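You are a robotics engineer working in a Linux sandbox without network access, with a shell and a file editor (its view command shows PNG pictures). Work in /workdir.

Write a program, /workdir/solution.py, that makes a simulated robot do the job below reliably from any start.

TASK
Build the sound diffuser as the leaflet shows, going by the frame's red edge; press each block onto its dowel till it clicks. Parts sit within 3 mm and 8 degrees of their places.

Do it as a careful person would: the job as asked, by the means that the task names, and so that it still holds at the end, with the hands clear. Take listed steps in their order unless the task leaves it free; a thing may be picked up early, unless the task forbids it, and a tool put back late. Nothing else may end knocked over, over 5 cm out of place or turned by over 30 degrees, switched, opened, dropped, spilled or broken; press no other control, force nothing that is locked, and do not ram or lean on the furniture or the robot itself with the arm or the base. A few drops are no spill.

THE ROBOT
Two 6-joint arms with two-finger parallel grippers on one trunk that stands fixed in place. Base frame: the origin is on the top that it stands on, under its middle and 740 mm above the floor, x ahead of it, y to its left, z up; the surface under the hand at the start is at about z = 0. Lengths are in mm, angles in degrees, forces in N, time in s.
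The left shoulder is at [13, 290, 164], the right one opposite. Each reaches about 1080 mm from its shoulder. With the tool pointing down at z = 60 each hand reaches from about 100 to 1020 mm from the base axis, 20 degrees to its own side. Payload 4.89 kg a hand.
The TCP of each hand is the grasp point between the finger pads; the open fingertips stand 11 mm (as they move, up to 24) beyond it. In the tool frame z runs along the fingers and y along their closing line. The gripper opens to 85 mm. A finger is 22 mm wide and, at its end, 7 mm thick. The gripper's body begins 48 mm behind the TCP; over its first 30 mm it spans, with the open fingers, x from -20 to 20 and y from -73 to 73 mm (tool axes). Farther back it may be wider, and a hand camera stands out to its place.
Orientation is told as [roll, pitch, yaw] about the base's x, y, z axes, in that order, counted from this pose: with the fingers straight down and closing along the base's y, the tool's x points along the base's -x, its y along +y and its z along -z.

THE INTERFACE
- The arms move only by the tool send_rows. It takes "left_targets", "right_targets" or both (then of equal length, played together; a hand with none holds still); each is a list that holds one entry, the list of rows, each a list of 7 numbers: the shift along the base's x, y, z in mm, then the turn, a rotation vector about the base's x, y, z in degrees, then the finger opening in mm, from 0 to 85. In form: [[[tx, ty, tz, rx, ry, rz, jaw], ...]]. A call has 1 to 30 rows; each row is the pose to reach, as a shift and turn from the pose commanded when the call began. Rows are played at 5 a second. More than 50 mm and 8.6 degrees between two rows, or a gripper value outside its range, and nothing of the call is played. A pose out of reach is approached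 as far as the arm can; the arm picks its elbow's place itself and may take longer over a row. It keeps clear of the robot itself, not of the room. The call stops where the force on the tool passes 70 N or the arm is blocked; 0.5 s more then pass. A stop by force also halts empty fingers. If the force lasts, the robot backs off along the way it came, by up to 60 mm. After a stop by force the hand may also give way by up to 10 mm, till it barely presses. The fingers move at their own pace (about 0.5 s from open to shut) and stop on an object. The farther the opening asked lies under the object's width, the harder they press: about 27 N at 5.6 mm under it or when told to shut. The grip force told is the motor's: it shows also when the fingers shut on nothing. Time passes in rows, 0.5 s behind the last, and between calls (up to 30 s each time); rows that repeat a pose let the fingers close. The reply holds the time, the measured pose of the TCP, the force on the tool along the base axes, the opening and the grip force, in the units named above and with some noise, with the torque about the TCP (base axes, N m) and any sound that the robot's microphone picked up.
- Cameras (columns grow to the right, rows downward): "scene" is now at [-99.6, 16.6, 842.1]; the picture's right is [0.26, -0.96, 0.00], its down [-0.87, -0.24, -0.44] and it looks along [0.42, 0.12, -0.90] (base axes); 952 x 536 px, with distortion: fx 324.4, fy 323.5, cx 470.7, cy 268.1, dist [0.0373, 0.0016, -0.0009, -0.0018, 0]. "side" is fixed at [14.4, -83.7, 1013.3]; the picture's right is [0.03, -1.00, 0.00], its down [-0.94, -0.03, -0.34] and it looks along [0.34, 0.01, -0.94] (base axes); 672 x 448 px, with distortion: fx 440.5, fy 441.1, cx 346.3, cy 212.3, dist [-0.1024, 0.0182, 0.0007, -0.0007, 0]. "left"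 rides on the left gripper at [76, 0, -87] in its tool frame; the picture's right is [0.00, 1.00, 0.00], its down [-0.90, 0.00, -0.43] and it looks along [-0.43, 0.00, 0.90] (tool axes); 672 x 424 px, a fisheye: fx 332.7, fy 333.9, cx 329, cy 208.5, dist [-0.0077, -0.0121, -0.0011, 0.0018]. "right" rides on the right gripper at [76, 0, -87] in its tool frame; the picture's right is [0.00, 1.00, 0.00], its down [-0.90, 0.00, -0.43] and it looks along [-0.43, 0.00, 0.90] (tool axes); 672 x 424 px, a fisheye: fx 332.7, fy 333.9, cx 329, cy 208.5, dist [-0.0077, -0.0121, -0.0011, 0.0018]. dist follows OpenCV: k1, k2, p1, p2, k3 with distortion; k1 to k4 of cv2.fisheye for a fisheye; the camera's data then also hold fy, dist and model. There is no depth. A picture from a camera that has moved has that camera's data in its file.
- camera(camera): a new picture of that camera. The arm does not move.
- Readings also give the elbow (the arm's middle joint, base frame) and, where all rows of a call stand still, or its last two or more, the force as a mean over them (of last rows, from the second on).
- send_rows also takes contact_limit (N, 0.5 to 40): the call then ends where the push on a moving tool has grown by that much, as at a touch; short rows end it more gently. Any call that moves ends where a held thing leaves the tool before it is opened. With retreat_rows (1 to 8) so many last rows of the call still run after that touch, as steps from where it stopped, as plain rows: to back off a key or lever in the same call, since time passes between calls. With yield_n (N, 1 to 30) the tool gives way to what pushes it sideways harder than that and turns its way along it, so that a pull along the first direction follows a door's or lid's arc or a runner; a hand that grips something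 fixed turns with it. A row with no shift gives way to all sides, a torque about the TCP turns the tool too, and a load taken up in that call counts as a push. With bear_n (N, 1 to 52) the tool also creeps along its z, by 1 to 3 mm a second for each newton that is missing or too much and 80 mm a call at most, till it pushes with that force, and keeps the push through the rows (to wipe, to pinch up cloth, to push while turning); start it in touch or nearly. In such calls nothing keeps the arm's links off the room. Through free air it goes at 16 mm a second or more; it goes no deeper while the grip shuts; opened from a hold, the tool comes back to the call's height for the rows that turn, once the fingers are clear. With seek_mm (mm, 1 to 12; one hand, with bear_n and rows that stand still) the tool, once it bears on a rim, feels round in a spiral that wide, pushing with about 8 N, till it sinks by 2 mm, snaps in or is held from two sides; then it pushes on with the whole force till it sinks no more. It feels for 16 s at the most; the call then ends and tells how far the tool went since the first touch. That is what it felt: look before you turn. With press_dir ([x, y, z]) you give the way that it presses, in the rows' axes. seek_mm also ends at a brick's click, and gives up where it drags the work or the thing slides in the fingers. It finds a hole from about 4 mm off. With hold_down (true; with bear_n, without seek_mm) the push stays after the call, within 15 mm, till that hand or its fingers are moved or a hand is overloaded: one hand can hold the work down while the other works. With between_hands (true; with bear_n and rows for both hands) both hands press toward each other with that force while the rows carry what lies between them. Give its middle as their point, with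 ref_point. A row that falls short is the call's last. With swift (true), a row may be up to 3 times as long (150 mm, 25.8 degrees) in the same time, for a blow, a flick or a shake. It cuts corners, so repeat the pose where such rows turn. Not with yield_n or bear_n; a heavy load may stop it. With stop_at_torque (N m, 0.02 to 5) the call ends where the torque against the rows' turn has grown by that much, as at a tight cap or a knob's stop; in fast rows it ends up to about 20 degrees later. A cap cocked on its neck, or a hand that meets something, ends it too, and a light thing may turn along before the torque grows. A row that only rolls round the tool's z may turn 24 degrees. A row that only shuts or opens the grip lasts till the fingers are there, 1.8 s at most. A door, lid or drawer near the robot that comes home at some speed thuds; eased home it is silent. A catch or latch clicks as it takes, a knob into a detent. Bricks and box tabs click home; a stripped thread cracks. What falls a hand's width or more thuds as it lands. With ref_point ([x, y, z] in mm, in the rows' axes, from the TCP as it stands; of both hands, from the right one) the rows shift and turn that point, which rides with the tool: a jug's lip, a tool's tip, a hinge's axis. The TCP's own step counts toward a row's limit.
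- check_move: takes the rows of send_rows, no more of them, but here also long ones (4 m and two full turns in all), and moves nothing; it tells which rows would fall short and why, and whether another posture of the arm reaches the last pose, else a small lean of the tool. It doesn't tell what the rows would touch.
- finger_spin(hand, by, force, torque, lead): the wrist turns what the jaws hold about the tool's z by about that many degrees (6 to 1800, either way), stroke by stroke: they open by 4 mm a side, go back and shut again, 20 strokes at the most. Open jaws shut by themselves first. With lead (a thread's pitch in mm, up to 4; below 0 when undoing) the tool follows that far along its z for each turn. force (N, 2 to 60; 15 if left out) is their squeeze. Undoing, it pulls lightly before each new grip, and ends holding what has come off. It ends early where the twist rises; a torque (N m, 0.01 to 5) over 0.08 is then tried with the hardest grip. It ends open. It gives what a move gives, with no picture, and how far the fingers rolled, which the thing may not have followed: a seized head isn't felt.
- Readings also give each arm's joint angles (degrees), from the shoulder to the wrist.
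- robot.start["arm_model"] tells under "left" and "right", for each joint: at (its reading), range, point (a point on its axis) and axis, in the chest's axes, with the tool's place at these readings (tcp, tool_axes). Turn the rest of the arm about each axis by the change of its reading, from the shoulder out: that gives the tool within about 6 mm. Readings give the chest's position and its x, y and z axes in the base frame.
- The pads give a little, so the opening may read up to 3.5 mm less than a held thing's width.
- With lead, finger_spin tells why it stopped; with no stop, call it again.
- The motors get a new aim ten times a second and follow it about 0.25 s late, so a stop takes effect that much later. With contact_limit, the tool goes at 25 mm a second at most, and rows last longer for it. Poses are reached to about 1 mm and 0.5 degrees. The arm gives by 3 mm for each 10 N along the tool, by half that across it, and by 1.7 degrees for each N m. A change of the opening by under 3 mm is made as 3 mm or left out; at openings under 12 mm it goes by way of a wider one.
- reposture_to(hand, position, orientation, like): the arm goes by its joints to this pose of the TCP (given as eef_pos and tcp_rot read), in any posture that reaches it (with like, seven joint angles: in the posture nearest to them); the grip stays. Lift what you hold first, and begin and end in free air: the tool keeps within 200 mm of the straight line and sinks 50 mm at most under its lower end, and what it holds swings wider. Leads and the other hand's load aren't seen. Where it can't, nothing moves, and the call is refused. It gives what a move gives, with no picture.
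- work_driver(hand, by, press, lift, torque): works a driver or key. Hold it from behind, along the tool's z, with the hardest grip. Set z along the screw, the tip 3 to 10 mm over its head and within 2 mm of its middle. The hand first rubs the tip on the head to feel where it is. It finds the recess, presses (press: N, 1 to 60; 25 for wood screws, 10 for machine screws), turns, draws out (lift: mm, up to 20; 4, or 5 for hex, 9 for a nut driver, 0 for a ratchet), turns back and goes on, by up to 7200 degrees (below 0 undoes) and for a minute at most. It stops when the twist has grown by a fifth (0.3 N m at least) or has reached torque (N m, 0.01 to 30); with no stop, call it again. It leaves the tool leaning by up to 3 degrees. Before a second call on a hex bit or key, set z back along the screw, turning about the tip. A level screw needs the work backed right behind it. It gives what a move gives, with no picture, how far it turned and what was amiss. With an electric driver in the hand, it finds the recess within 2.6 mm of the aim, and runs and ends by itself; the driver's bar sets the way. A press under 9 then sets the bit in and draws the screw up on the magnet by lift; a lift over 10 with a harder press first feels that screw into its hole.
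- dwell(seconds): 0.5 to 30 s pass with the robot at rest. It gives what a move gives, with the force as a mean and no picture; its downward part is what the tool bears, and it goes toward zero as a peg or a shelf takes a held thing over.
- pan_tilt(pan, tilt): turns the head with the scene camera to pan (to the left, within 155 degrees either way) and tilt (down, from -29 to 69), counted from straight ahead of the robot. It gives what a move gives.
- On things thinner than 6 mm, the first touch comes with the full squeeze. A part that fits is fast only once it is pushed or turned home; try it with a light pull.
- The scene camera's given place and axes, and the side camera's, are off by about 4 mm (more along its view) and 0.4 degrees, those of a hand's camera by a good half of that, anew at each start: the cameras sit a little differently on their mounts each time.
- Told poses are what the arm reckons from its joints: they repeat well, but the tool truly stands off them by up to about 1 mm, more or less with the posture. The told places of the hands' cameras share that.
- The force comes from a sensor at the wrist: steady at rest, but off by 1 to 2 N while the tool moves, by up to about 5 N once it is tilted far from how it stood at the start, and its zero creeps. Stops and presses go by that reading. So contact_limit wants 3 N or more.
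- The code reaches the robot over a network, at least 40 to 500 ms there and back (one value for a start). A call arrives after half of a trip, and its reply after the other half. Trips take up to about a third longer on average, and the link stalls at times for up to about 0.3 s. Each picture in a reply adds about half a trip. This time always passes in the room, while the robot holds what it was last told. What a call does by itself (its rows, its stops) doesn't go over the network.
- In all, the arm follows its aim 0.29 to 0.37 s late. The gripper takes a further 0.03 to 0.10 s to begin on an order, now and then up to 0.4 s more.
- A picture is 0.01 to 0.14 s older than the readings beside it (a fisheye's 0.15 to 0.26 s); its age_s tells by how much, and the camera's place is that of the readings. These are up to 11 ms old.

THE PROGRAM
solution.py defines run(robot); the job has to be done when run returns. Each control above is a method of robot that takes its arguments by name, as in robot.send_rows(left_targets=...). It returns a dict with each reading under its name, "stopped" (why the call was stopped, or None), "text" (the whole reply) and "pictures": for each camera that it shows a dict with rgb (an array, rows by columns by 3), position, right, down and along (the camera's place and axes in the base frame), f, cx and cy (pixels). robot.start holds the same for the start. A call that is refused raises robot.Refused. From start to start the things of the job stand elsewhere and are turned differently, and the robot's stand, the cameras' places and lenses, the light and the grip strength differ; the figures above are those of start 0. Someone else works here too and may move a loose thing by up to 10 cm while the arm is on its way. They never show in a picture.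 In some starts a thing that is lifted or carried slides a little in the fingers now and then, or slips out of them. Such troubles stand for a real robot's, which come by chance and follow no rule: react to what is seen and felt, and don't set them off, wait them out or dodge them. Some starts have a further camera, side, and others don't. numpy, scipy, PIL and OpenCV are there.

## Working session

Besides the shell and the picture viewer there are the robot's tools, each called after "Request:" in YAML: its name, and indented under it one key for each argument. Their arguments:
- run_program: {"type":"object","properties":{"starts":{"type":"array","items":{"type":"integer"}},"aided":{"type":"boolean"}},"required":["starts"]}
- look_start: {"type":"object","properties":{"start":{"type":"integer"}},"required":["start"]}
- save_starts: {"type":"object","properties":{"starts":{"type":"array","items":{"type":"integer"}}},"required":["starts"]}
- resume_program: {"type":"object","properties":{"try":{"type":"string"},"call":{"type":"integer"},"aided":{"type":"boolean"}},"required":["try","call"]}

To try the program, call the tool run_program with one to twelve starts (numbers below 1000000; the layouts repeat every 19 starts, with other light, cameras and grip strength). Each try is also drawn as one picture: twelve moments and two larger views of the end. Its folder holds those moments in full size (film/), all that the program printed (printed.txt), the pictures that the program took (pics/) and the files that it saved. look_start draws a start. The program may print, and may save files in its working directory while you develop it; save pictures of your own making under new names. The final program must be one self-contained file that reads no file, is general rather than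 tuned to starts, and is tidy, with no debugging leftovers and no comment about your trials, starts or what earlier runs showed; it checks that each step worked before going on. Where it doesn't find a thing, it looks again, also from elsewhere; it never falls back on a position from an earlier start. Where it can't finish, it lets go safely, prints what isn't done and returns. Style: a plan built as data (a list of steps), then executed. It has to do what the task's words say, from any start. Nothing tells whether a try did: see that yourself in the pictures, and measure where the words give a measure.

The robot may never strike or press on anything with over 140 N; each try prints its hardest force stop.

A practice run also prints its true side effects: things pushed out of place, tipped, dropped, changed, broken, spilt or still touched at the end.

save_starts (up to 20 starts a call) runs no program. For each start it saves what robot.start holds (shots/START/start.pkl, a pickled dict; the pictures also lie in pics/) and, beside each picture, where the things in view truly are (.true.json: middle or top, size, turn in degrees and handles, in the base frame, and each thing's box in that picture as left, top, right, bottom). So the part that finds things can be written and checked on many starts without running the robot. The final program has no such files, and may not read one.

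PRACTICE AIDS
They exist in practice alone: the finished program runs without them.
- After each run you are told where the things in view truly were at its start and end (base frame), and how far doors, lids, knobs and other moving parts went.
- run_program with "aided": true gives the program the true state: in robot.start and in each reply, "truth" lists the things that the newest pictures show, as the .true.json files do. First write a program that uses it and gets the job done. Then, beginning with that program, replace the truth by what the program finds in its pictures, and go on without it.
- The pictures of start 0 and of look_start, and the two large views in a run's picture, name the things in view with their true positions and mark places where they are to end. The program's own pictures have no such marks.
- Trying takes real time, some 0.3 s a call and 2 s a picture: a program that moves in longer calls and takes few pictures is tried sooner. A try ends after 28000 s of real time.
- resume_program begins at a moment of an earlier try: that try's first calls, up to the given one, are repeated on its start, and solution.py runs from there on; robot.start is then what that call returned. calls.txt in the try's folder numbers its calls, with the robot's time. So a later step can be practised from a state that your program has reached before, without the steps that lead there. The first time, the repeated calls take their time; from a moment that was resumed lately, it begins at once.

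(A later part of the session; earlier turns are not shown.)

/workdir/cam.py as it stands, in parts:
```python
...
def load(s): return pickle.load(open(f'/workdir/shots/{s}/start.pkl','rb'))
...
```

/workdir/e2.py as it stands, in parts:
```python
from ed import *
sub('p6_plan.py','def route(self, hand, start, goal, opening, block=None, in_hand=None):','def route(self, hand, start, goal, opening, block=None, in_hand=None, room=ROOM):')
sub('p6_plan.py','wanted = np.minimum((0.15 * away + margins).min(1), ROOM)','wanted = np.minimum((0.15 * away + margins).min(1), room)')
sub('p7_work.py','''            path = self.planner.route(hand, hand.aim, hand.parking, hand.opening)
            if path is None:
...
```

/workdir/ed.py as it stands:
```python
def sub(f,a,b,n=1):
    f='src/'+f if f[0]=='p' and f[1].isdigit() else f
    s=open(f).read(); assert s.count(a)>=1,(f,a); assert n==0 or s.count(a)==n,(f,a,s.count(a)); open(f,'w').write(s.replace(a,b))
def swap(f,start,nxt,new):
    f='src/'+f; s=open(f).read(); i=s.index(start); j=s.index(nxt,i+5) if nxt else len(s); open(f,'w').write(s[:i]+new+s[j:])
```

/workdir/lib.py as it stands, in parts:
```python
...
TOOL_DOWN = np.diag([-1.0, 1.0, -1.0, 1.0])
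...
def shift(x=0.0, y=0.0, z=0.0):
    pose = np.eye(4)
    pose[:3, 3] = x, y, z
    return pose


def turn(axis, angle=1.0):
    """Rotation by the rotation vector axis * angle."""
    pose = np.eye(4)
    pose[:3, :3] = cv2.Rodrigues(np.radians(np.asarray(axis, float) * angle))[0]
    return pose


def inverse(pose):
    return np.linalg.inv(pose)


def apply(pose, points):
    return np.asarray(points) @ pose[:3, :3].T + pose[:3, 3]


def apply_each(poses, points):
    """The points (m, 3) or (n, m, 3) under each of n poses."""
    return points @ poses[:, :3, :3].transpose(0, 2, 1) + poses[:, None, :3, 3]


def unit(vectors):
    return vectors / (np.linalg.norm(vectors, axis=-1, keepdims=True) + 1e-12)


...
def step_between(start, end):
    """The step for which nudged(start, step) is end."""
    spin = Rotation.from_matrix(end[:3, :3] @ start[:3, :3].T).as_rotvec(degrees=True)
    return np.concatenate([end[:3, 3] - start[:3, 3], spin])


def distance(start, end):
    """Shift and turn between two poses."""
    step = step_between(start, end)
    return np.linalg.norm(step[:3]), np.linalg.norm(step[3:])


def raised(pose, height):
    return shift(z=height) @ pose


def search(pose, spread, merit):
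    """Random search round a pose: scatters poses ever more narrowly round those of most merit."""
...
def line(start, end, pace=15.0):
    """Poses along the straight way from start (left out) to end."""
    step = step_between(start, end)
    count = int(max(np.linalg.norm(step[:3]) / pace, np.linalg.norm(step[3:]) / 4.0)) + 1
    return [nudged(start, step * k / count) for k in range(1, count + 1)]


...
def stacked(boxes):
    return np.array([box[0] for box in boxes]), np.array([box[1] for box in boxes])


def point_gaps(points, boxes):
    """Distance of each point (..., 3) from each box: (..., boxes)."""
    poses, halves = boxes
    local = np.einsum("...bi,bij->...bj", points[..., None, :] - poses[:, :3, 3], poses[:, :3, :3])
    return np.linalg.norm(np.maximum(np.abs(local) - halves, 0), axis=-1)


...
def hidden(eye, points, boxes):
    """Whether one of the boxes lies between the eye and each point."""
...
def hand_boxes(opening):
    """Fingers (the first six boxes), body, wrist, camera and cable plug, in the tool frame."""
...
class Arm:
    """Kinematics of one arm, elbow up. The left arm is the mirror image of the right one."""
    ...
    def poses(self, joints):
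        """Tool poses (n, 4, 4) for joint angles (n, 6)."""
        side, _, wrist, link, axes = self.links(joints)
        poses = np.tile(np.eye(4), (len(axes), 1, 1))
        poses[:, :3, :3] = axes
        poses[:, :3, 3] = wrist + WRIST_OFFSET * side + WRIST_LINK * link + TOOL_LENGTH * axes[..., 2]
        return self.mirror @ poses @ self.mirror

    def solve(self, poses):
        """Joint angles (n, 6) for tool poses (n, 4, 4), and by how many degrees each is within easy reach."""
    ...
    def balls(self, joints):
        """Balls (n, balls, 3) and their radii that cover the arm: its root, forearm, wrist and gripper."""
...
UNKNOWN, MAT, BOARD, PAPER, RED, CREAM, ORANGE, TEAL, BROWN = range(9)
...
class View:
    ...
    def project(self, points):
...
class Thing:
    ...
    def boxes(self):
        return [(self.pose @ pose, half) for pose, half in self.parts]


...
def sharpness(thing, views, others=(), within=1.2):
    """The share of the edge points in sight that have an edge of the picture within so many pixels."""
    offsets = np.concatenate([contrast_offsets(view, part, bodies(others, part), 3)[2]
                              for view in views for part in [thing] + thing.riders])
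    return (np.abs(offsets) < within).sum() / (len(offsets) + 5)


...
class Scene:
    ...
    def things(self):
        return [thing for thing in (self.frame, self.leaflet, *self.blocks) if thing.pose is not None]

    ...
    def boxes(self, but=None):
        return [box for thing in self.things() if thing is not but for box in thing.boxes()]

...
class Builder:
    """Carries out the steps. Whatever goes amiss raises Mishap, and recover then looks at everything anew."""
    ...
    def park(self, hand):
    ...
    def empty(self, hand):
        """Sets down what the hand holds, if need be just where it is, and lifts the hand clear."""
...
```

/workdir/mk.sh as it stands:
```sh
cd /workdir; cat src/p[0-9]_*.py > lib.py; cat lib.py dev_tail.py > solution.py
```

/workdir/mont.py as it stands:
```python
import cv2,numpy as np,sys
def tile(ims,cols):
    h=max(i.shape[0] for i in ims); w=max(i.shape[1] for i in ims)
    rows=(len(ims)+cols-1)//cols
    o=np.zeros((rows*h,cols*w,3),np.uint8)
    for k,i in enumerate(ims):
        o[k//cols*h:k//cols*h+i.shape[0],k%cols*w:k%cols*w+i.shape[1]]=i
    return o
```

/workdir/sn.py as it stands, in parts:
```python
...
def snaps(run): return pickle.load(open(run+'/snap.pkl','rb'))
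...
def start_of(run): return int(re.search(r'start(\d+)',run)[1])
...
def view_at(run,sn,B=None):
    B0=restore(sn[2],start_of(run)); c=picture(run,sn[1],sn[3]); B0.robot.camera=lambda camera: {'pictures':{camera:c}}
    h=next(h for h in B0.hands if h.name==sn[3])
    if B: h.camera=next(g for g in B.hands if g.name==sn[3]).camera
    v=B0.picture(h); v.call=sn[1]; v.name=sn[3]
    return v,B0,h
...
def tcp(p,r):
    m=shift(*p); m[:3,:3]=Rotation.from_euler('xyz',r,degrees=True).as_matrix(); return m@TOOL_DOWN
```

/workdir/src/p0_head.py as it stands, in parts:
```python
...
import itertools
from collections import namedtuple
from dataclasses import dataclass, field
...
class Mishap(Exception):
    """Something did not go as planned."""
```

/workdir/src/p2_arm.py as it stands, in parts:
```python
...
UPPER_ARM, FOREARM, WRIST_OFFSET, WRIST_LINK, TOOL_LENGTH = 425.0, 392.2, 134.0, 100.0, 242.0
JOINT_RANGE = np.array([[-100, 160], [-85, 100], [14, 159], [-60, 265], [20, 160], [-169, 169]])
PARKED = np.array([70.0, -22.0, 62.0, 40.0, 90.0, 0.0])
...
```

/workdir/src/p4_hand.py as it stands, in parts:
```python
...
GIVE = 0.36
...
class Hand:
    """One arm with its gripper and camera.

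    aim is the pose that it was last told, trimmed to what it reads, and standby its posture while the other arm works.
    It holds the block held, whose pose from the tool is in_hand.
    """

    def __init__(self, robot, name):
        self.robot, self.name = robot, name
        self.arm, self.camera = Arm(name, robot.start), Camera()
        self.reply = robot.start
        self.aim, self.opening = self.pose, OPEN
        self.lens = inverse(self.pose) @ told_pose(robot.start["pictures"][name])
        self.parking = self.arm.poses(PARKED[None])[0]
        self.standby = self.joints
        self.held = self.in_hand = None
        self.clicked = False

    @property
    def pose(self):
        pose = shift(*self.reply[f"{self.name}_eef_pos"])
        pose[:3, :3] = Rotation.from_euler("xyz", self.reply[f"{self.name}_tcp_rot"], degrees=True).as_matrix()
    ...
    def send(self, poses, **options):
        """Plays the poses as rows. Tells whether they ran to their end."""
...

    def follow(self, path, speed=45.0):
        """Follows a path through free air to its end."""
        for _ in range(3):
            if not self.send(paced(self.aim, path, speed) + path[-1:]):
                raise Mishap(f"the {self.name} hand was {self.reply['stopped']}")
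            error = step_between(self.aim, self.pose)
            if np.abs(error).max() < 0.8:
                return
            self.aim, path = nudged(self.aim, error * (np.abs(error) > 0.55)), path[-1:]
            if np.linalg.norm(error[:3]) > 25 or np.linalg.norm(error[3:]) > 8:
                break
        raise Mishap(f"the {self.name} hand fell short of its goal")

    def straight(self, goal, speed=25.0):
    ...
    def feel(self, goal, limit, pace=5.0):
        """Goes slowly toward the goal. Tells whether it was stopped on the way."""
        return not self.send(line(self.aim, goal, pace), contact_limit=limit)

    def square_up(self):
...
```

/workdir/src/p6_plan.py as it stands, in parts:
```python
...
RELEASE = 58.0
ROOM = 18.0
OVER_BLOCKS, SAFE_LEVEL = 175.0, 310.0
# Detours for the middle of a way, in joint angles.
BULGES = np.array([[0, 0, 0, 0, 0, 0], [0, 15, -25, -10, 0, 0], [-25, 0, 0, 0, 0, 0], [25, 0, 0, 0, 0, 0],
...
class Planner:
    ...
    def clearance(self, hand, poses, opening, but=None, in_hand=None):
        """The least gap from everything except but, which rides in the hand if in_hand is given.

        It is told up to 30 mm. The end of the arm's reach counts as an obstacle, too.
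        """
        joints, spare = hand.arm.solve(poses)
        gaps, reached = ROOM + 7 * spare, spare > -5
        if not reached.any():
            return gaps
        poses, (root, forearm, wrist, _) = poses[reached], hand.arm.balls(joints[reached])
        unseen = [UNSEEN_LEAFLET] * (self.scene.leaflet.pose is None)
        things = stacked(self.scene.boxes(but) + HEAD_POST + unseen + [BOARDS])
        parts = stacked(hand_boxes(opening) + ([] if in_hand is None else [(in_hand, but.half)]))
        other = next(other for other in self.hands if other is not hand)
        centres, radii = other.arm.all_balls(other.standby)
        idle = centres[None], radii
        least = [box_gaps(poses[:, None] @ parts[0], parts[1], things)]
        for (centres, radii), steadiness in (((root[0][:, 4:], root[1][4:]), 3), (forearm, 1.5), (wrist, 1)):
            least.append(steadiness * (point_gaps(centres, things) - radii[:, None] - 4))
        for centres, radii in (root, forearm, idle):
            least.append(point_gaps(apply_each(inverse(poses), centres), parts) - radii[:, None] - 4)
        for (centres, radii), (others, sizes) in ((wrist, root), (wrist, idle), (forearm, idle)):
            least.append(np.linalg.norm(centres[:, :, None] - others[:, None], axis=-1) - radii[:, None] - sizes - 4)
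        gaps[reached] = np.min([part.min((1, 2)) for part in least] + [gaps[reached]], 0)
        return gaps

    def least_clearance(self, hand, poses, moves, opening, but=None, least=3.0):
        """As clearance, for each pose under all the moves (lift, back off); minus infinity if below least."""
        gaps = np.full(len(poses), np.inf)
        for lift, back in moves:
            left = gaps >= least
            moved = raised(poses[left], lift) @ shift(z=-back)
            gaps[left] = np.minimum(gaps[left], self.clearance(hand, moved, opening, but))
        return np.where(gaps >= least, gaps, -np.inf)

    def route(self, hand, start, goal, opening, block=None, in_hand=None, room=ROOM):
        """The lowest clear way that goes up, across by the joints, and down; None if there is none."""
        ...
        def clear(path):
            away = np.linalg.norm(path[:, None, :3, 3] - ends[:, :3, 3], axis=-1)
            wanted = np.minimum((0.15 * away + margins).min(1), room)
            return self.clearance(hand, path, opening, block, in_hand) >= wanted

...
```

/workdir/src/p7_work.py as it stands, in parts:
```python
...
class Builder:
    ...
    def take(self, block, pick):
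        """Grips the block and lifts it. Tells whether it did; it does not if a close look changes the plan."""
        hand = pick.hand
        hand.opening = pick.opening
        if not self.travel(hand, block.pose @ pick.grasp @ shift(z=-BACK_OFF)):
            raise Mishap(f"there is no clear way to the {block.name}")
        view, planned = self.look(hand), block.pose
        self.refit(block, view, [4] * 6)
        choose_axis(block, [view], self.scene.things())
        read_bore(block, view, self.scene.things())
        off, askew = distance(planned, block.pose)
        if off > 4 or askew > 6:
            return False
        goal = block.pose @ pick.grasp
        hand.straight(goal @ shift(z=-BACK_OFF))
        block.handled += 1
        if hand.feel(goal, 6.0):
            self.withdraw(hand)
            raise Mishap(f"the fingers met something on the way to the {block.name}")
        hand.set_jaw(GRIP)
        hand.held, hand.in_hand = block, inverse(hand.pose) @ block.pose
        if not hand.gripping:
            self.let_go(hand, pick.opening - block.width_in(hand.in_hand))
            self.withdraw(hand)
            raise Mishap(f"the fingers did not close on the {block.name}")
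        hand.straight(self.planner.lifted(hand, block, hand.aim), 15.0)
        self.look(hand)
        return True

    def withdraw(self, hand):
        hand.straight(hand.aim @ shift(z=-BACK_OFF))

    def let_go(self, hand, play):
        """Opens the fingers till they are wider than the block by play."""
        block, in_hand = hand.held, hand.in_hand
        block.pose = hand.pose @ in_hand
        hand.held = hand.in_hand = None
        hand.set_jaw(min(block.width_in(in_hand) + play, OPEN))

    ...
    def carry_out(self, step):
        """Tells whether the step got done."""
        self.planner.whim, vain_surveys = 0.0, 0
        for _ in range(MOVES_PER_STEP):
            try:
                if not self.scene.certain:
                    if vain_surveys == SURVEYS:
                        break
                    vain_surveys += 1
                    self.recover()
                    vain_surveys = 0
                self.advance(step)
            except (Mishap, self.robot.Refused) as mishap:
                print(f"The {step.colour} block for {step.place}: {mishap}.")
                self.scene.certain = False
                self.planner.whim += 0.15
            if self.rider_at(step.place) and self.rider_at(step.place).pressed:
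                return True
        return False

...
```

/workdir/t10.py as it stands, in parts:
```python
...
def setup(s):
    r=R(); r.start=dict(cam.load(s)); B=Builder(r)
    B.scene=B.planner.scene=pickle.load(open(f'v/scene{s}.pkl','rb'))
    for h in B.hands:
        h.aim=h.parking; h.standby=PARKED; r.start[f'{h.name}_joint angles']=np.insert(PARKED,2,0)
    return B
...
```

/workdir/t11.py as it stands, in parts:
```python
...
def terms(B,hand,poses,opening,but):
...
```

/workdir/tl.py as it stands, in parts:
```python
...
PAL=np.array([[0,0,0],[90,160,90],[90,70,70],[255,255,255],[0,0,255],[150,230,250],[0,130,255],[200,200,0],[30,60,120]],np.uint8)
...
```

```bash
cd /workdir && cat > t18.py <<'E'
from sn import *
st=cam.load(0); arms={n[0]:Arm(n,st) for n in('left','right')}; J=[];W=[]
for f in sorted(glob.glob('runs/01[1-9]*/log.txt')+glob.glob('runs/0[2-9]*/log.txt')):
    for l in open(f):
        m=re.match(r'(\d+) t\d+\s+rows (\w) \d+ (\{.*?\})? ?(\[.*?\]) (\[.*?\]) F',l)
        if m: J.append(arms[m[2]].solve([tcp(eval(m[4]),eval(m[5]))])[0][0]); W.append((f[5:16],m[1],m[2],m[4]))
J=np.array(J); print(J.min(0),J.max(0))
seen=set()
for i in np.argsort(-J[:,2]):
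    k=(W[i][0],W[i][2],tuple((J[i]/8).round()))
    if k in seen: continue
    seen.add(k); print(W[i],J[i].round(1))
    if len(seen)>11: break
E
python t18.py; grep -a -i -m8 -E "short|limit|itself|clear" runs/003_start14/printed.txt | cut -c1-330
```

```text
[ -96.18  -56.84   21.77   23.57   29.91 -169.59] [ 84.72  76.7  159.09 207.63 136.58 170.31]
('013_start23', '152', 'l', '[176.4, 542.6, 45.0]') [-52.2 -22.3 159.1 126.6 119.  110.6]
('013_start23', '388', 'l', '[326.2, 333.2, 47.0]') [-26.6 -27.1 158.9 131.9  75.  -89.4]
('012_start1/', '156', 'l', '[285.4, 431.2, 37.8]') [-21.6 -21.3 158.8 138.1 104.7 -92.2]
('012_start1/', '253', 'l', '[364.9, 290.9, 43.3]') [-27.5 -14.8 158.6 140.3  59.9  81.9]
('011_start0/', '229', 'r', '[308.4, -227.5, 37.6]') [ -0.3 -15.2 157.9 147.9  75.7 -69.5]
('012_start4/', '157', 'l', '[308.4, 368.5, 37.9]') [-19.7 -22.2 157.2 134.8  90.4 -82.6]
('013_start9/', '251', 'l', '[375.3, 377.5, 44.5]') [-13.6 -10.  157.1 161.7  94.4  17.4]
('011_start0/', '293', 'l', '[368.5, 296.9, 44.6]') [-10.7 -12.3 157.1 156.2  79.5 -43.5]
('012_start1/', '91', 'r', '[250.2, -299.9, 69.8]') [ -4.3 -38.8 156.7 117.8  90.   96.4]
('011_start0/', '183', 'l', '[285.2, 435.1, 69.3]') [-39.5 -37.9 156.5 118.6  90.6 -39.1]
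('012_start1/', '148', 'l', '[251.8, 316.5, 45.4]') [  8.9 -22.4 156.1 129.8 104.7 -74.8]
('013_start23', '155', 'l', '[175.2, 543.1, 77.4]') [-52.5 -30.  155.7 115.6 119.1 110.2]
```

```bash
cd /workdir && grep -n -A6 "check_move" runs/003_start14/solution.py | cut -c1-200 | head -20; head -c 1200 runs/003_start14/printed.txt; cat > t18.py <<'E'
from sn import *
from t11 import terms,setup
B=setup(0); P={'l':[],'r':[]}
for f in sorted(glob.glob('runs/01[1-9]*/log.txt')):
    for l in open(f):
        m=re.match(r'(\d+) t\d+\s+rows (\w) \d+ (\{.*?\})? ?(\[.*?\]) (\[.*?\]) F',l)
        if m and int(m[1])>4: P[m[2]].append(tcp(eval(m[4]),eval(m[5])))
for h in B.hands:
    T,J=terms(B,h,np.array(P[h.name[0]]),76,None)
    print(h.name,{n:np.unique(t.round())[:6] for n,t in T.items() if n in('post','root-post','fore-post','wrist-post','hand-root','hand-fore','wrist-root','hand-idle','wrist-idle','fore-idle')})
E
python t18.py
```

```text
29:    r=robot.check_move(right_targets=[[[0,0,0,60,0,0,85],[0,0,0,0,60,0,85],[0,0,0,0,-60,0,85],[-200,0,0,0,0,0,85],[0,300,0,0,0,0,85]]]); print(r)
['Refused', 'start']
MOVE left [556, 75, 400] 0.93 None [] [555.7  75.2 399.8] [0.0, -0.1, 0.0] [22.0, 13.9, 0.0, 66.6, 80.5, 90.0, 22.0]
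time_s: 1.2
left_eef_pos: [555.7, 75.2, 399.8]
left_tcp_rot: [0.0, -0.1, 0.0]
left_contact_force: [-0.4, 0.1, -0.3]
left_moment: [0.0, -0.06, -0.02]
left_finger_gap: 85.1
left_grasp_force: 0.1
left_joint angles: [22.0, 13.9, 0.0, 66.6, 80.5, 90.0, 22.0]
left_elbow: [152.0, 374.9, 576.9]
right_eef_pos: [436.1, -403.3, 295.1]
right_tcp_rot: [-0.1, -0.1, 0.0]
right_contact_force: [0.2, 0.2, 0.1]
right_moment: [-0.03, 0.01, 0.0]
right_finger_gap: 85.1
right_grasp_force: 0.1
right_joint angles: [-18.2, -19.2, 0.0, 113.3, 94.3, 90.1, -18.2]
right_elbow: [-70.1, -370.1, 564.8]
left joints allow a turn about the tool's z of: [190.0, -150.0]
chest position: [0.2, 0.0, 164.0]
chest axes: [[1.0, 0.0, 0.0], [0.0, 1.0, 0.0], [0.0, 0.0, 1.0]]
head pan, tilt: [4.0, 61.9]
['stopped', 'text', 'time_s', 'left_eef_pos', 'left_tcp_rot', 'left_contact_force', 'left_moment', 'left_finger_gap', 'left_grasp_force', 'left_joint angles', 'left_elbow', 'right_eef_pos', 'right_tcp_rot', 'right_contact_force', 'right_moment', 'right_finger_gap', 'right_grasp_force', 'right_jright {'post': array([30.]), 'root-post': array([23., 24., 25., 26., 27., 28.]), 'fore-post': array([ 8.,  9., 10., 11., 12., 13.]), 'wrist-post': array([17., 22., 24., 25., 27., 28.]), 'hand-root': array([35., 36., 37., 39., 40., 41.]), 'hand-fore': array([46., 48., 51., 52., 53., 54.]), 'hand-idle': array([14., 15., 31., 32., 37., 39.]), 'wrist-root': array([19., 20., 30., 32., 43., 44.]), 'wrist-idle': array([37., 48., 54., 65., 66., 68.]), 'fore-idle': array([138., 185., 186., 187., 189., 192.])}
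left {'post': array([20., 27., 30.]), 'root-post': array([13., 18., 20., 27., 30., 31.]), 'fore-post': array([-1.,  2.,  3.,  5.,  8., 11.]), 'wrist-post': array([17., 18., 19., 21., 26., 30.]), 'hand-root': array([ 8., 14., 15., 16., 17., 19.]), 'hand-fore': array([23., 24., 25., 27., 28., 31.]), 'hand-idle': array([ 9., 16., 31., 32., 44., 45.]), 'wrist-root': array([15., 16., 24., 26., 31., 34.]), 'wrist-idle': array([21., 24., 27., 46., 65., 66.]), 'fore-idle': array([146., 152., 162., 176., 179., 183.])}
```

```bash
cd /workdir && grep -a -n -E "^\{|check|row [0-9]" runs/003_start14/printed.txt | cut -c1-900 | head -5; cmp solution.py runs/013_start17/solution.py && echo same
```

```text
35:{'stopped': None, 'text': 'every row is in reach', 'every row is in reach': '', 'pictures': {}}
same
```

```bash
cd /workdir && cat > x_tail.py <<'E'

import pickle
def run(robot):
    B=Builder(robot)
    for h in B.hands: B.empty(h); h.standby=h.joints
    for h in B.hands: B.park(h)
    h=B.hands[1]; rng=np.random.default_rng(1); out=[]
    while len(out)<420:
        r=rng.uniform(120,330); a=rng.uniform(-110,110)
        tilt=rng.choice([0,0,15,30,45,60]); 
        end=shift(60+r*np.cos(np.radians(a)),420+r*np.sin(np.radians(a)),40)@turn(Z,rng.uniform(0,360))@turn(Y,tilt*rng.choice([-1,1]))@TOOL_DOWN
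        col=np.array([raised(end,l) for l in np.arange(190,-1,-10)])
        J,sp=h.arm.solve(col)
        if sp[0]<0 or sp[10]<-3: continue
        root,fore,wrist,_=h.arm.balls(J); parts=stacked(hand_boxes(76))
        g=(point_gaps(apply_each(inverse(col),root[0]),parts)-root[1][:,None]-4).min((1,2))
        w=(np.linalg.norm(wrist[0][:,:,None]-root[0][:,None],axis=-1)-wrist[1][:,None]-root[1]-4).min((1,2))
        m=np.minimum(g,w)
        if m[sp>0].min()>25 or m.max()<0: continue
        top=h.arm.solve([raised(end,330)])[0][0]
        via=h.arm.poses(h.joints+np.linspace(0,1,10)[1:,None]*(top-h.joints))
        rows=[[*map(float,step_between(h.aim,p)),76.0] for p in [*via,*col]]
        try: t=robot.check_move(left_targets=[rows])['text']
        except robot.Refused as e: t='REFUSED '+str(e)
        out.append((col,t))
    pickle.dump(out,open('cm.pkl','wb'))
E
cat lib.py x_tail.py > solution.py
```

```text
(no output)
```

Request:
run_program:
  starts: [17]
  aided: true

```text
start 17: the program ran to its end; ended at 218 s after 424 calls; force stops 0; side effects: none; picture: runs/014_start17/film.png
truly, at the start (base frame, mm): diffuser frame middle [321.0, 0.0, 18.0], turned 108.0 degrees; cream diffuser block middle [300.0, 260.0, 28.0], turned 168.0 degrees; cream diffuser block middle [327.0, -311.0, 27.0], turned -142.0 degrees; orange diffuser block middle [193.0, 270.0, 31.0], turned 94.0 degrees; orange diffuser block middle [213.0, -258.0, 31.0], turned -149.0 degrees; teal diffuser block middle [309.0, 179.0, 56.0], turned -89.0 degrees; teal diffuser block middle [347.0, -220.0, 31.0], turned -87.0 degrees; brown diffuser block middle [378.0, 261.0, 70.0], turned -100.0 degrees; brown diffuser block middle [415.0, -247.0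, 31.0], turned -70.0 degrees; diffuser leaflet middle [570.0, -10.0, 133.0], turned -90.0 degrees; second block board middle [330.0, -225.0, 4.0], turned -90.0 degrees; first block board middle [306.0, 222.0, 4.0], turned -93.0 degrees
truly, at the end (base frame, mm): diffuser frame middle [321.0, 0.0, 18.0], turned 108.0 degrees; cream diffuser block middle [300.0, 260.0, 28.0], turned 168.0 degrees; cream diffuser block middle [327.0, -311.0, 27.0], turned -142.0 degrees; orange diffuser block middle [193.0, 270.0, 31.0], turned 94.0 degrees; orange diffuser block middle [213.0, -258.0, 31.0], turned -149.0 degrees; teal diffuser block middle [309.0, 179.0, 56.0], turned -89.0 degrees; teal diffuser block middle [347.0, -220.0, 31.0], turned -87.0 degrees; brown diffuser block middle [378.0, 261.0, 70.0], turned -100.0 degrees; brown diffuser block middle [415.0, -247.0, 31.0], turned -70.0 degrees
```

```bash
cd /workdir && sh mk.sh; python - <<'E'
import pickle,re,collections
D=pickle.load(open('runs/014_start17/cm.pkl','rb'))
C=collections.Counter(re.sub(r'[\d.]+','#',x) for _,t in D for x in re.split(r'\n|; ',t))
for k,v in C.most_common(12): print(v,k[:230])
print(next(t for _,t in D if 'itself' in t or 'robot' in t)[:900])
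E
```

```text
335 short by # mm and # degrees
237 no clear posture reaches the last pose from here
86 another posture of the arm reaches the last pose)
85 every row is in reach
70 it does with the tool turned by [#, #, #] degrees about the base axes)
68 it does with the tool turned by [-#, #, #] degrees about the base axes)
38 left hand would fall short: row # (row #: the arm would meet the robot's body
26 it does with the tool turned by [#, -#, #] degrees about the base axes)
25 left hand would fall short: row #, #, #, #, #, #, #, #, #, #, #, #, #, #, #, #, #, #, #, #, #, # (row #: joint # at its end (# is at the shoulder)
25 it does with the tool turned by [-#, -#, #] degrees about the base axes)
22 left hand would fall short: row #, #, #, #, #, #, #, #, #, #, #, #, #, #, #, #, #, #, #, #, #, #, # (row #: joint # at its end (# is at the shoulder)
20 left hand would fall short: row #, #, #, #, #, #, #, #, #, #, #, #, #, #, #, #, #, #, #, # (row #: the arm would meet the robot's body
left hand would fall short: row 26, 27, 28, 29 (row 26: the arm would meet the robot's body; short by 5.0 mm and 0.0 degrees; no clear posture reaches the last pose from here; it does with the tool turned by [-14.0, 2.0, -4.0] degrees about the base axes)
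```

```bash
cd /workdir && cat > t19.py <<'E'
from sn import *
from t11 import terms,setup
import collections
B=setup(0); h=B.hands[1]
D=pickle.load(open('runs/014_start17/cm.pkl','rb'))
good=[];bad=[];why=collections.Counter()
for col,t in D:
    m=re.search(r'\(row (\d+): (.*?); short by ([\d.]+) mm and ([\d.]+)',t)
    n=20 if not m else int(m[1])-10
    if m: why[re.sub(r' \(.*','',m[2]),n<=0]+=1
    if n<=0: continue
    good+=list(col[:n])
    if m and 'body' in m[2] or m and 'joint' not in m[2]: bad.append((raised(col[n],min(float(m[3]),10)),m[2]))
print(why)
pickle.dump((good,bad),open('v/guard.pkl','wb'))
K=('hand-root','wrist-root','hand-fore','fore-post','wrist-post','root-post','post','reach')
T,J=terms(B,h,np.array([b for b,_ in bad]),76,None)
o=np.argsort(-np.minimum(T['hand-root'],T['wrist-root']))
print(K)
for i in list(o[:22])+list(o[22::8]): print([round(T[k][i]) for k in K],J[i].round(),bad[i][0][:3,3].round(),bad[i][1][:30])
T,J=terms(B,h,np.array(good),76,None)
print({k:np.percentile(T[k],[0,1,5]).round() for k in K})
E
python t19.py
```

```text
Counter({("the arm would meet the robot's body", False): 234, ('joint 6 at its end', True): 75, ("the arm would meet the robot's body", True): 26})
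('hand-root', 'wrist-root', 'hand-fore', 'fore-post', 'wrist-post', 'root-post', 'post', 'reach')
[46, 152, 78, -36, 349, -12, 30, 49] [ -69.  -54.  136.   82.   90. -142.] [238. 505. 226.] the arm would meet the robot's
[22, 81, -13, 216, 54, 207, 30, 89] [ 55.  -6. 149.  99. 136. -37.] [178. 322.  84.] the arm would meet the robot's
[21, 73, 68, 306, 155, 170, 30, 77] [ 35. -49. 150. 102.  90. 104.] [117. 215. 124.] the arm would meet the robot's
[20, 81, 11, 275, 140, 174, 30, 89] [ 38. -17. 149.  99. 123. -40.] [170. 331.  84.] the arm would meet the robot's
[19, 42, -23, 166, 245, 142, 30, 45] [ -2.  -3. 155. 116. 142. -47.] [211. 480.  60.] the arm would meet the robot's
[26, 19, 77, 174, 214, 142, 30, 23] [  -0.  -45.  158.  113.   90. -138.] [220. 287.  68.] the arm would meet the robot's
[32, 19, 29, 272, 173, 302, 30, 23] [ 95. -42. 158. 122. 135. -98.] [ 80. 233. 144.] the arm would meet the robot's
[73, 18, 65, 269, 200, 146, 30, 23] [  14.  -49.  158.  133.  109. -144.] [273. 309. 144.] the arm would meet the robot's
[39, 18, 52, 282, 115, 194, 30, 21] [ 49. -34. 159. 124. 105.  92.] [127. 235.  59.] the arm would meet the robot's
[29, 18, 62, 294, 135, 182, 30, 22] [ 43. -39. 158. 120.  90.  83.] [ 97. 203.  59.] the arm would meet the robot's
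[31, 18, 63, 294, 135, 181, 30, 22] [ 42. -38. 158. 120.  90.  78.] [101. 203.  58.] the arm would meet the robot's
[19, 18, 86, 307, 135, 212, 30, 23] [ 57. -53. 158. 112.  77. -60.] [ -9. 177.  96.] the arm would meet the robot's
[20, 18, 65, 287, 184, 151, 30, 22] [ 20. -43. 158. 116.  90.  98.] [169. 237.  64.] the arm would meet the robot's
[33, 18, 77, 272, 183, 151, 30, 22] [ 20. -38. 158. 120.  90. 124.] [179. 234.  58.] the arm would meet the robot's
[35, 18, 65, 269, 116, 231, 30, 21] [  65.  -36.  159.  122.   90. -112.] [ 14. 200.  55.] the arm would meet the robot's
[24, 18, 57, 307, 145, 177, 30, 23] [ 40. -48. 158. 117. 104.  64.] [149. 247.  89.] the arm would meet the robot's
[31, 18, 64, 25, 321, 48, 30, 22] [ -45.  -38.  158.  120.   90. -106.] [279. 449.  58.] the arm would meet the robot's
[56, 18, 77, 113, 423, 221, 30, 21] [ -98.  -32.  159.  127.   90. -136.] [166. 627.  48.] the arm would meet the robot's
[23, 18, 75, 1, 349, 15, 30, 22] [-60. -43. 158. 116.  90.  48.] [258. 498.  64.] the arm would meet the robot's
[45, 18, 64, 189, 214, 142, 30, 21] [  6. -32. 159. 127.  90.  72.] [235. 268.  48.] the arm would meet the robot's
[47, 18, 69, 81, 286, 107, 30, 21] [-27. -32. 159. 127.  90.  59.] [290. 386.  48.] the arm would meet the robot's
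[26, 18, 65, 298, 135, 200, 30, 23] [ 52. -47. 158. 111.  90. 158.] [ 51. 216.  69.] the arm would meet the robot's
[25, 18, 78, 276, 113, 210, 30, 21] [ 57. -36. 159. 123.  90.  39.] [ 48. 195.  54.] the arm would meet the robot's
[49, 17, 68, 269, 105, 209, 30, 20] [ 56. -30. 159. 128.  90. 104.] [ 57. 185.  45.] the arm would meet the robot's
[36, 17, 64, 117, 246, 145, 30, 21] [ -12.  -36.  159.  123.   90. -109.] [265. 326.  54.] the arm would meet the robot's
[28, 17, 63, 53, 394, 101, 30, 21] [ -79.  -39.  159.  119.   90. -105.] [224. 565.  59.] the arm would meet the robot's
[57, 17, 70, -1, 342, 16, 30, 21] [ -58.  -42.  159.  127.  100. -138.] [249. 549.  90.] the arm would meet the robot's
[17, 18, 77, 311, 159, 164, 30, 22] [ 31. -43. 158. 115.  90. -52.] [130. 221.  65.] the arm would meet the robot's
[25, 17, 37, 263, 123, 254, 30, 20] [ 75. -36. 159. 120. 120. -84.] [ 92. 254.  80.] the arm would meet the robot's
[42, 16, 80, 48, 367, 58, 30, 20] [-66. -37. 159. 126.  76. -74.] [317. 516.  70.] the arm would meet the robot's
[16, 98, 62, 304, 145, 179, 30, 68] [ 41. -52. 146.  94.  90.  82.] [ 92. 215. 156.] the arm would meet the robot's
[25, 16, 105, 62, 350, 81, 30, 18] [ -53.  -30.  159.  109.   49. -118.] [370. 341.  80.] the arm would meet the robot's
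[46, 15, 34, 96, 334, 118, 30, 19] [-44. -23. 159. 132. 120. -81.] [207. 543.  56.] the arm would meet the robot's
[14, 153, 57, 276, 133, 178, 30, 162] [ 40. -37. 133.  68.  99. -16.] [ 81. 276. 200.] the arm would meet the robot's
[52, 14, 65, 261, 186, 154, 30, 19] [ 24. -29. 159. 144.  94.  16.] [245. 213.  75.] the arm would meet the robot's
[104, 12, 64, 251, 85, 228, 24, 18] [  64.  -24.  159.  150.   93. -168.] [ 66. 131.  66.] the arm would meet the robot's
[91, 12, 65, 168, 407, 190, 30, 17] [ -75.  -21.  159.  148.  102. -128.] [206. 636.  50.] the arm would meet the robot's
[11, 147, 20, 156, 273, 142, 30, 182] [ -2. -30. 136.  69. 119. -33.] [181. 407. 196.] the arm would meet the robot's
[10, 100, 67, 235, 206, 144, 30, 96] [ 10. -46. 146.  92. 103. 120.] [193. 317. 146.] the arm would meet the robot's
[9, 124, 77, 117, 228, 141, 30, 59] [ -11.  -53.  142.   84.   76. -110.] [227. 256. 185.] the arm would meet the robot's
[7, 16, 74, 301, 139, 206, 30, 21] [  55.  -50.  159.  109.   90. -130.] [ 36. 223.  70.] the arm would meet the robot's
[6, 157, 58, 285, 192, 151, 30, 120] [ 20. -42. 131.  59.  95.  -9.] [ 93. 289. 230.] the arm would meet the robot's
[6, 156, 59, 288, 141, 175, 30, 116] [ 39. -42. 131.  59.  94.  -8.] [ 46. 284. 230.] the arm would meet the robot's
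[5, 152, 62, 115, 495, 227, 30, 22] [-99. -32. 130.  53.  91.  -1.] [177. 504. 230.] the arm would meet the robot's
[4, 151, 60, 127, 511, 150, 30, 198] [-74. -27. 132.  60.  93.  -3.] [200. 473. 200.] the arm would meet the robot's
[2, 53, 63, 30, 410, 143, 30, 59] [-90. -45. 153. 108.  90.  -1.] [193. 594. 100.] the arm would meet the robot's
[0, 18, 76, -20, 329, 1, 30, 22] [-55. -46. 158. 112.  90. -44.] [260. 471.  68.] the arm would meet the robot's
[-2, 96, 90, -20, 376, 56, 30, 51] [ -79.  -54.  145.   81.   62. -112.] [324. 478. 176.] the arm would meet the robot's
[-10, 42, 105, 244, 189, 143, 30, 34] [   7.  -56.  153.   78.   49. -118.] [ 93. 119. 149.] the arm would meet the robot's
{'hand-root': array([-13.,   2.,   9.]), 'wrist-root': array([ 8., 16., 24.]), 'hand-fore': array([-23., -13.,  28.]), 'fore-post': array([-50., -36.,  -3.]), 'wrist-post': array([56., 75., 92.]), 'root-post': array([-45.,  -9.,  27.]), 'post': array([-2., 23., 30.]), 'reach': array([14., 20., 24.])}
```

```bash
cd /workdir && cat > e3.py <<'E'
from ed import *
sub('p2_arm.py','[14, 159]','[14, 155.5]')
sub('p6_plan.py','''        for centres, radii in (root, forearm, idle):
            least.append(point_gaps(apply_each(inverse(poses), centres), parts) - radii[:, None] - 4)
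''','''        from_root, from_forearm, from_idle = (point_gaps(apply_each(inverse(poses), centres), parts) - radii[:, None] - 4
                                              for centres, radii in (root, forearm, idle))
        least += [3 * (from_root - ROOT_GUARD), from_forearm, from_idle]
''')
sub('p6_plan.py','ROOM = 18.0\n','ROOM = 18.0\nROOT_GUARD = 22.0\n')
sub('p6_plan.py','''            gaps[left] = np.minimum(gaps[left], self.clearance(hand, moved, opening, but))
''','''            gaps[left] = np.minimum(gaps[left], self.clearance(hand, moved, opening, but))
            for failed in hand.failures:
                gaps[left] -= 100 * (np.abs((moved - failed) * [50, 50, 50, 1]).max((1, 2)) < 15)
''')
sub('p6_plan.py','''        """As clearance, for each pose under all the moves (lift, back off); minus infinity if below least."""
''','''        """As clearance, for each pose under all the moves (lift, back off).

        It is minus infinity where it is below least, or where the hand has lately failed.
        """
''')
sub('p0_head.py','from collections import namedtuple','from collections import deque, namedtuple')
sub('p4_hand.py','''        self.clicked = False

    @property
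    def pose''','''        self.clicked = False
        self.failures = deque(maxlen=4)

    @property
    def pose''')
sub('p4_hand.py','''    aim is the pose that it was last told, trimmed to what it reads, and standby its posture while the other arm works.
    It holds the block held, whose pose from the tool is in_hand.
''','''    aim is the pose that it was last told, trimmed to what it reads, and standby its posture while the other arm
    works. It holds the block held, whose pose from the tool is in_hand. failures are poses that it did not manage.
''')
sub('p4_hand.py','''        raise Mishap(f"the {self.name} hand fell short of its goal")
''','''        raise self.shortfall(path[-1])
''')
sub('p4_hand.py','''    def follow(self''','''    def shortfall(self, goal):
        """Notes that the goal was not reached, and gives the mishap for it."""
        self.aim = self.pose
        self.failures.append(goal)
        return Mishap(f"the {self.name} hand fell short of its goal")

    def follow(self''')
sub('p4_hand.py','''        return not self.send(line(self.aim, goal, pace), contact_limit=limit)
''','''        stopped = not self.send(line(self.aim, goal, pace), contact_limit=limit)
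        if not stopped and distance(goal, self.pose)[0] > 4 + GIVE * limit:
            raise self.shortfall(goal)
        return stopped
''')
sub('p7_work.py','''        if hand.feel(goal, 6.0):
            self.withdraw(hand)
''','''        if hand.feel(goal, 6.0):
            hand.failures.append(goal)
            self.withdraw(hand)
''')
sub('p7_work.py','''        if not hand.gripping:
            self.let_go(''','''        if not hand.gripping:
            hand.failures.append(goal)
            self.let_go(''')
sub('p7_work.py','''        self.planner.whim, vain_surveys = 0.0, 0
''','''        self.planner.whim, vain_surveys = 0.0, 0
        for hand in self.hands:
            hand.failures.clear()
''')
E
python e3.py; sh mk.sh; cat all4.sh; sh all4.sh dry.py 2>&1 | cut -c1-150
```

```text
(OMP_NUM_THREADS=1 python3 $1 0 1 2 3 4 5 6 7 8 9 > v/o1 2>&1 & OMP_NUM_THREADS=1 python3 $1 10 11 12 13 14 15 16 17 18 > v/o2 2>&1; wait); cat v/o1 v/o2
0 True Cr Cr or^ Ol ol_ ol^ Ol Tl tl^ Tl Bl bl^ Bl 28
1 True Cr Cr ol^ Or or_ or^ Or Tr tr^ Tl bl^ Bl br^ Bl 27
2 True Cr cr^ Cr or^ Ol tl^ ol^ Ol Tl tr^ Tl bl^ Bl bl^ Bl 26
3 True Cl Cl or_ or^ Ol ol^ Or Tr Tr bl^ Bl br^ Br 21
4 True cr^ Cr Cr ol^ Ol tl^ ol_ ol^ Ol Tl tl^ Tl bl^ Bl bl^ Bl 21
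5 True Cr Cr or_ or^ Ol or^ Or Tr tr^ Tr Br br^ Bl 35
6 True Cr Cr ol^ Ol ol^ Ol Tl tl^ Tl bl_ bl^ Br br^ Bl 31
7 True Cr Cl or^ Or or^ Or Tr tr^ Tr br^ Br br^ Br 20
8 True Cl cl^ Cl ol_ ol^ Ol ol^ Ol Tl tr^ Tr br^ Br br^ Bl 39
9 True Cr cl^ Cl ol_ ol^ Ol ol_ ol^ Ol Tl tl^ Tl bl^ Bl bl^ Bl 17
10 True Cr Cr or_ or^ Or ol_ ol^ Ol Tl tl^ Tl bl^ Bl bl^ Bl 76
11 True Cr Cl ol^ Ol ol^ Ol Tl tl^ Tr br^ Br br^ Br 23
12 True Cr Cr or^ Or or_ or^ Or Tr tr^ Tl bl^ Bl bl^ Bl 26
13 True Cr Cr or^ Or or_ or^ Or Tr tr^ Tl bl^ Bl bl^ Bl 24
14 True Cr Cr or_ or^ Or or_ or^ Or Tr tr^ Tr br^ Br br^ Bl 42
15 True Cr Cr ol^ Ol ol^ Or Tr tr^ Tr br^ Br br^ Br 24
16 True cl^ Cl Cl ol^ Ol ol_ ol^ Ol Tl tl^ Tl br^ Bl bl^ Bl 27
17 True Cr tr^ cr^ Cr or^ Or or^ Or Tr tr^ Tr Br br^ Br 18
18 True Cl Cr or^ Or ol_ ol^ Ol Tl tl^ Tl bl^ Bl bl^ Bl 20
```

```bash
cd /workdir && cat > tones.py <<'E'
# gather tone samples per true class from runs
from sn import *
import sys
def tone_of(rgb,camera):
    logs=np.log(cv2.GaussianBlur(rgb,(0,0),0.8)+8)
    tone=np.stack([logs[...,0]-logs[...,1],logs[...,2]-logs[...,1],logs.mean(-1)],-1); few=tone[::3,::3].reshape(-1,3)
    green=few[(np.abs(few[:,:2]-camera.mat[:2])<0.05).all(1)&(few[:,2]>4.1)]
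    mat=np.median(green,0) if len(green)>0.04*len(few) else camera.mat
    return tone-mat,mat
CL={'cream':CREAM,'orange':ORANGE,'teal':TEAL,'brown':BROWN}
def gather(run):
    rng=np.random.default_rng(0); out=[]; S=snaps(run); n=0
    for i,s in enumerate(S):
        if s[0]!='picture' or n>75: continue
        st=s[2]
        if not st['certain']:
            st=dict(st); nx=next((t for t in S[i:] if t[2]['certain']),None)
            if nx is None: continue
            st['things']=nx[2]['things']; st['hands']={k:dict(v,mount=nx[2]['hands'][k]['mount']) for k,v in st['hands'].items()}
        n+=1; v,B,h=view_at(run,(s[0],s[1],st,s[3])); T,mat=tone_of(v.rgb,v.camera)
        if h.held: h.held.pose=h.pose@h.in_hand
        th=B.scene.things()
        for b in B.scene.blocks:
            if b.pose is None or sharpness(b,[v],th,2.5)<.6: continue
            for ax,sg in itertools.product(range(3),(1,-1)):
                p=rng.uniform(-1,1,(14,3))*(b.half-5); p[:,ax]=sg*b.half[ax]
                if ax==2: p=p[np.hypot(p[:,0],p[:,1])>9]
                if not len(p): continue
                P=apply(b.pose,p); nrm=sg*b.pose[:3,ax]
                if unit(v.eye-P.mean(0))@nrm<.3: continue
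                px=v.project(P); big=[(q,hf+3) for q,hf in B.scene.boxes(b)]
                fing=[(h.pose@q,hf+2) for q,hf in hand_boxes(min(h.gap,85))[:7]]
                ok=~hidden(v.eye,P+5*unit(v.eye-P),big+fing)&(px>3).all(1)&(px[:,0]<668)&(px[:,1]<420)
                for u in px[ok].round().astype(int): out.append((CL[b.colour],*T[u[1],u[0]],v.labels[u[1],u[0]],nrm[2],b.seat is not None,b is h.held,start_of(run),mat[2]))
    return np.array(out,np.float32)
if __name__=='__main__':
    for run in sys.argv[1:]: np.save('v/tone_%s.npy'%os.path.basename(run),gather(run))
E
python tones.py runs/013_start* && cat > t20.py <<'E'
from tl import *
import glob
D=np.vstack([np.load(f) for f in glob.glob('v/tone_*.npy')]); print(len(D))
for c,n in((CREAM,'cream'),(ORANGE,'orange'),(TEAL,'teal'),(BROWN,'brown')):
    for nm,m in(('loose',(D[:,6]==0)&(D[:,7]==0)),('seated',D[:,6]==1),('held',D[:,7]==1)):
        d=D[(D[:,0]==c)&m]; print(n,nm,len(d),(np.bincount(d[:,4].astype(int),minlength=9)/len(d)*100).round())
ims=[]
for a,b,ra,rb in((1,3,(-.7,1.3),(-2.2,1)),(1,2,(-.7,1.3),(-.9,.5))):
    im=np.full((620,660,3),40,np.uint8)
    for d in D[np.random.default_rng(0).permutation(len(D))][:60000]:
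        cv2.circle(im,(int((d[a]-ra[0])/(ra[1]-ra[0])*660),int((rb[1]-d[b])/(rb[1]-rb[0])*620)),0,[int(x) for x in (PAL[int(d[0])] if d[0]!=BROWN else (200,80,200))],-1)
    for t in np.arange(-2,1.3,.2):
        x=int((t-ra[0])/(ra[1]-ra[0])*660); y=int((rb[1]-t)/(rb[1]-rb[0])*620)
        cv2.putText(im,'%.1f'%t,(x-10,612),0,.35,(255,255,255)); cv2.putText(im,'%.1f'%t,(0,y+3),0,.35,(255,255,255))
    ims.append(im)
cv2.imwrite('v/a.png',np.hstack(ims))
E
python t20.py
```

```text
Traceback (most recent call last):
  File "/workdir/tones.py", line 37, in <module>
    for run in sys.argv[1:]: np.save('v/tone_%s.npy'%os.path.basename(run),gather(run))
                                                                           ~~~~~~^^^^^
  File "/workdir/tones.py", line 20, in gather
    n+=1; v,B,h=view_at(run,(s[0],s[1],st,s[3])); T,mat=tone_of(v.rgb,v.camera)
                ~~~~~~~^^^^^^^^^^^^^^^^^^^^^^^^^
  File "/workdir/sn.py", line 24, in view_at
    B0=restore(sn[2],start_of(run)); c=picture(run,sn[1],sn[3]); B0.robot.camera=lambda camera: {'pictures':{camera:c}}
                                       ~~~~~~~^^^^^^^^^^^^^^^^^
  File "/workdir/sn.py", line 22, in picture
    f=glob.glob(f'{run}/pics/{call:03d}_{name}.json')[0]; c=json.load(open(f)); c['rgb']=cv2.imread(f[:-5]+'.png')[:,:,::-1]; return c
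      ~~~~~~~~~~~~~~~~~~~~~~~~~~~~~~~~~~~~~~~~~~~~~~~^^^
IndexError: list index out of range
python3.13: can't open file '/workdir/t20.py': [Errno 2] No such file or directory
```

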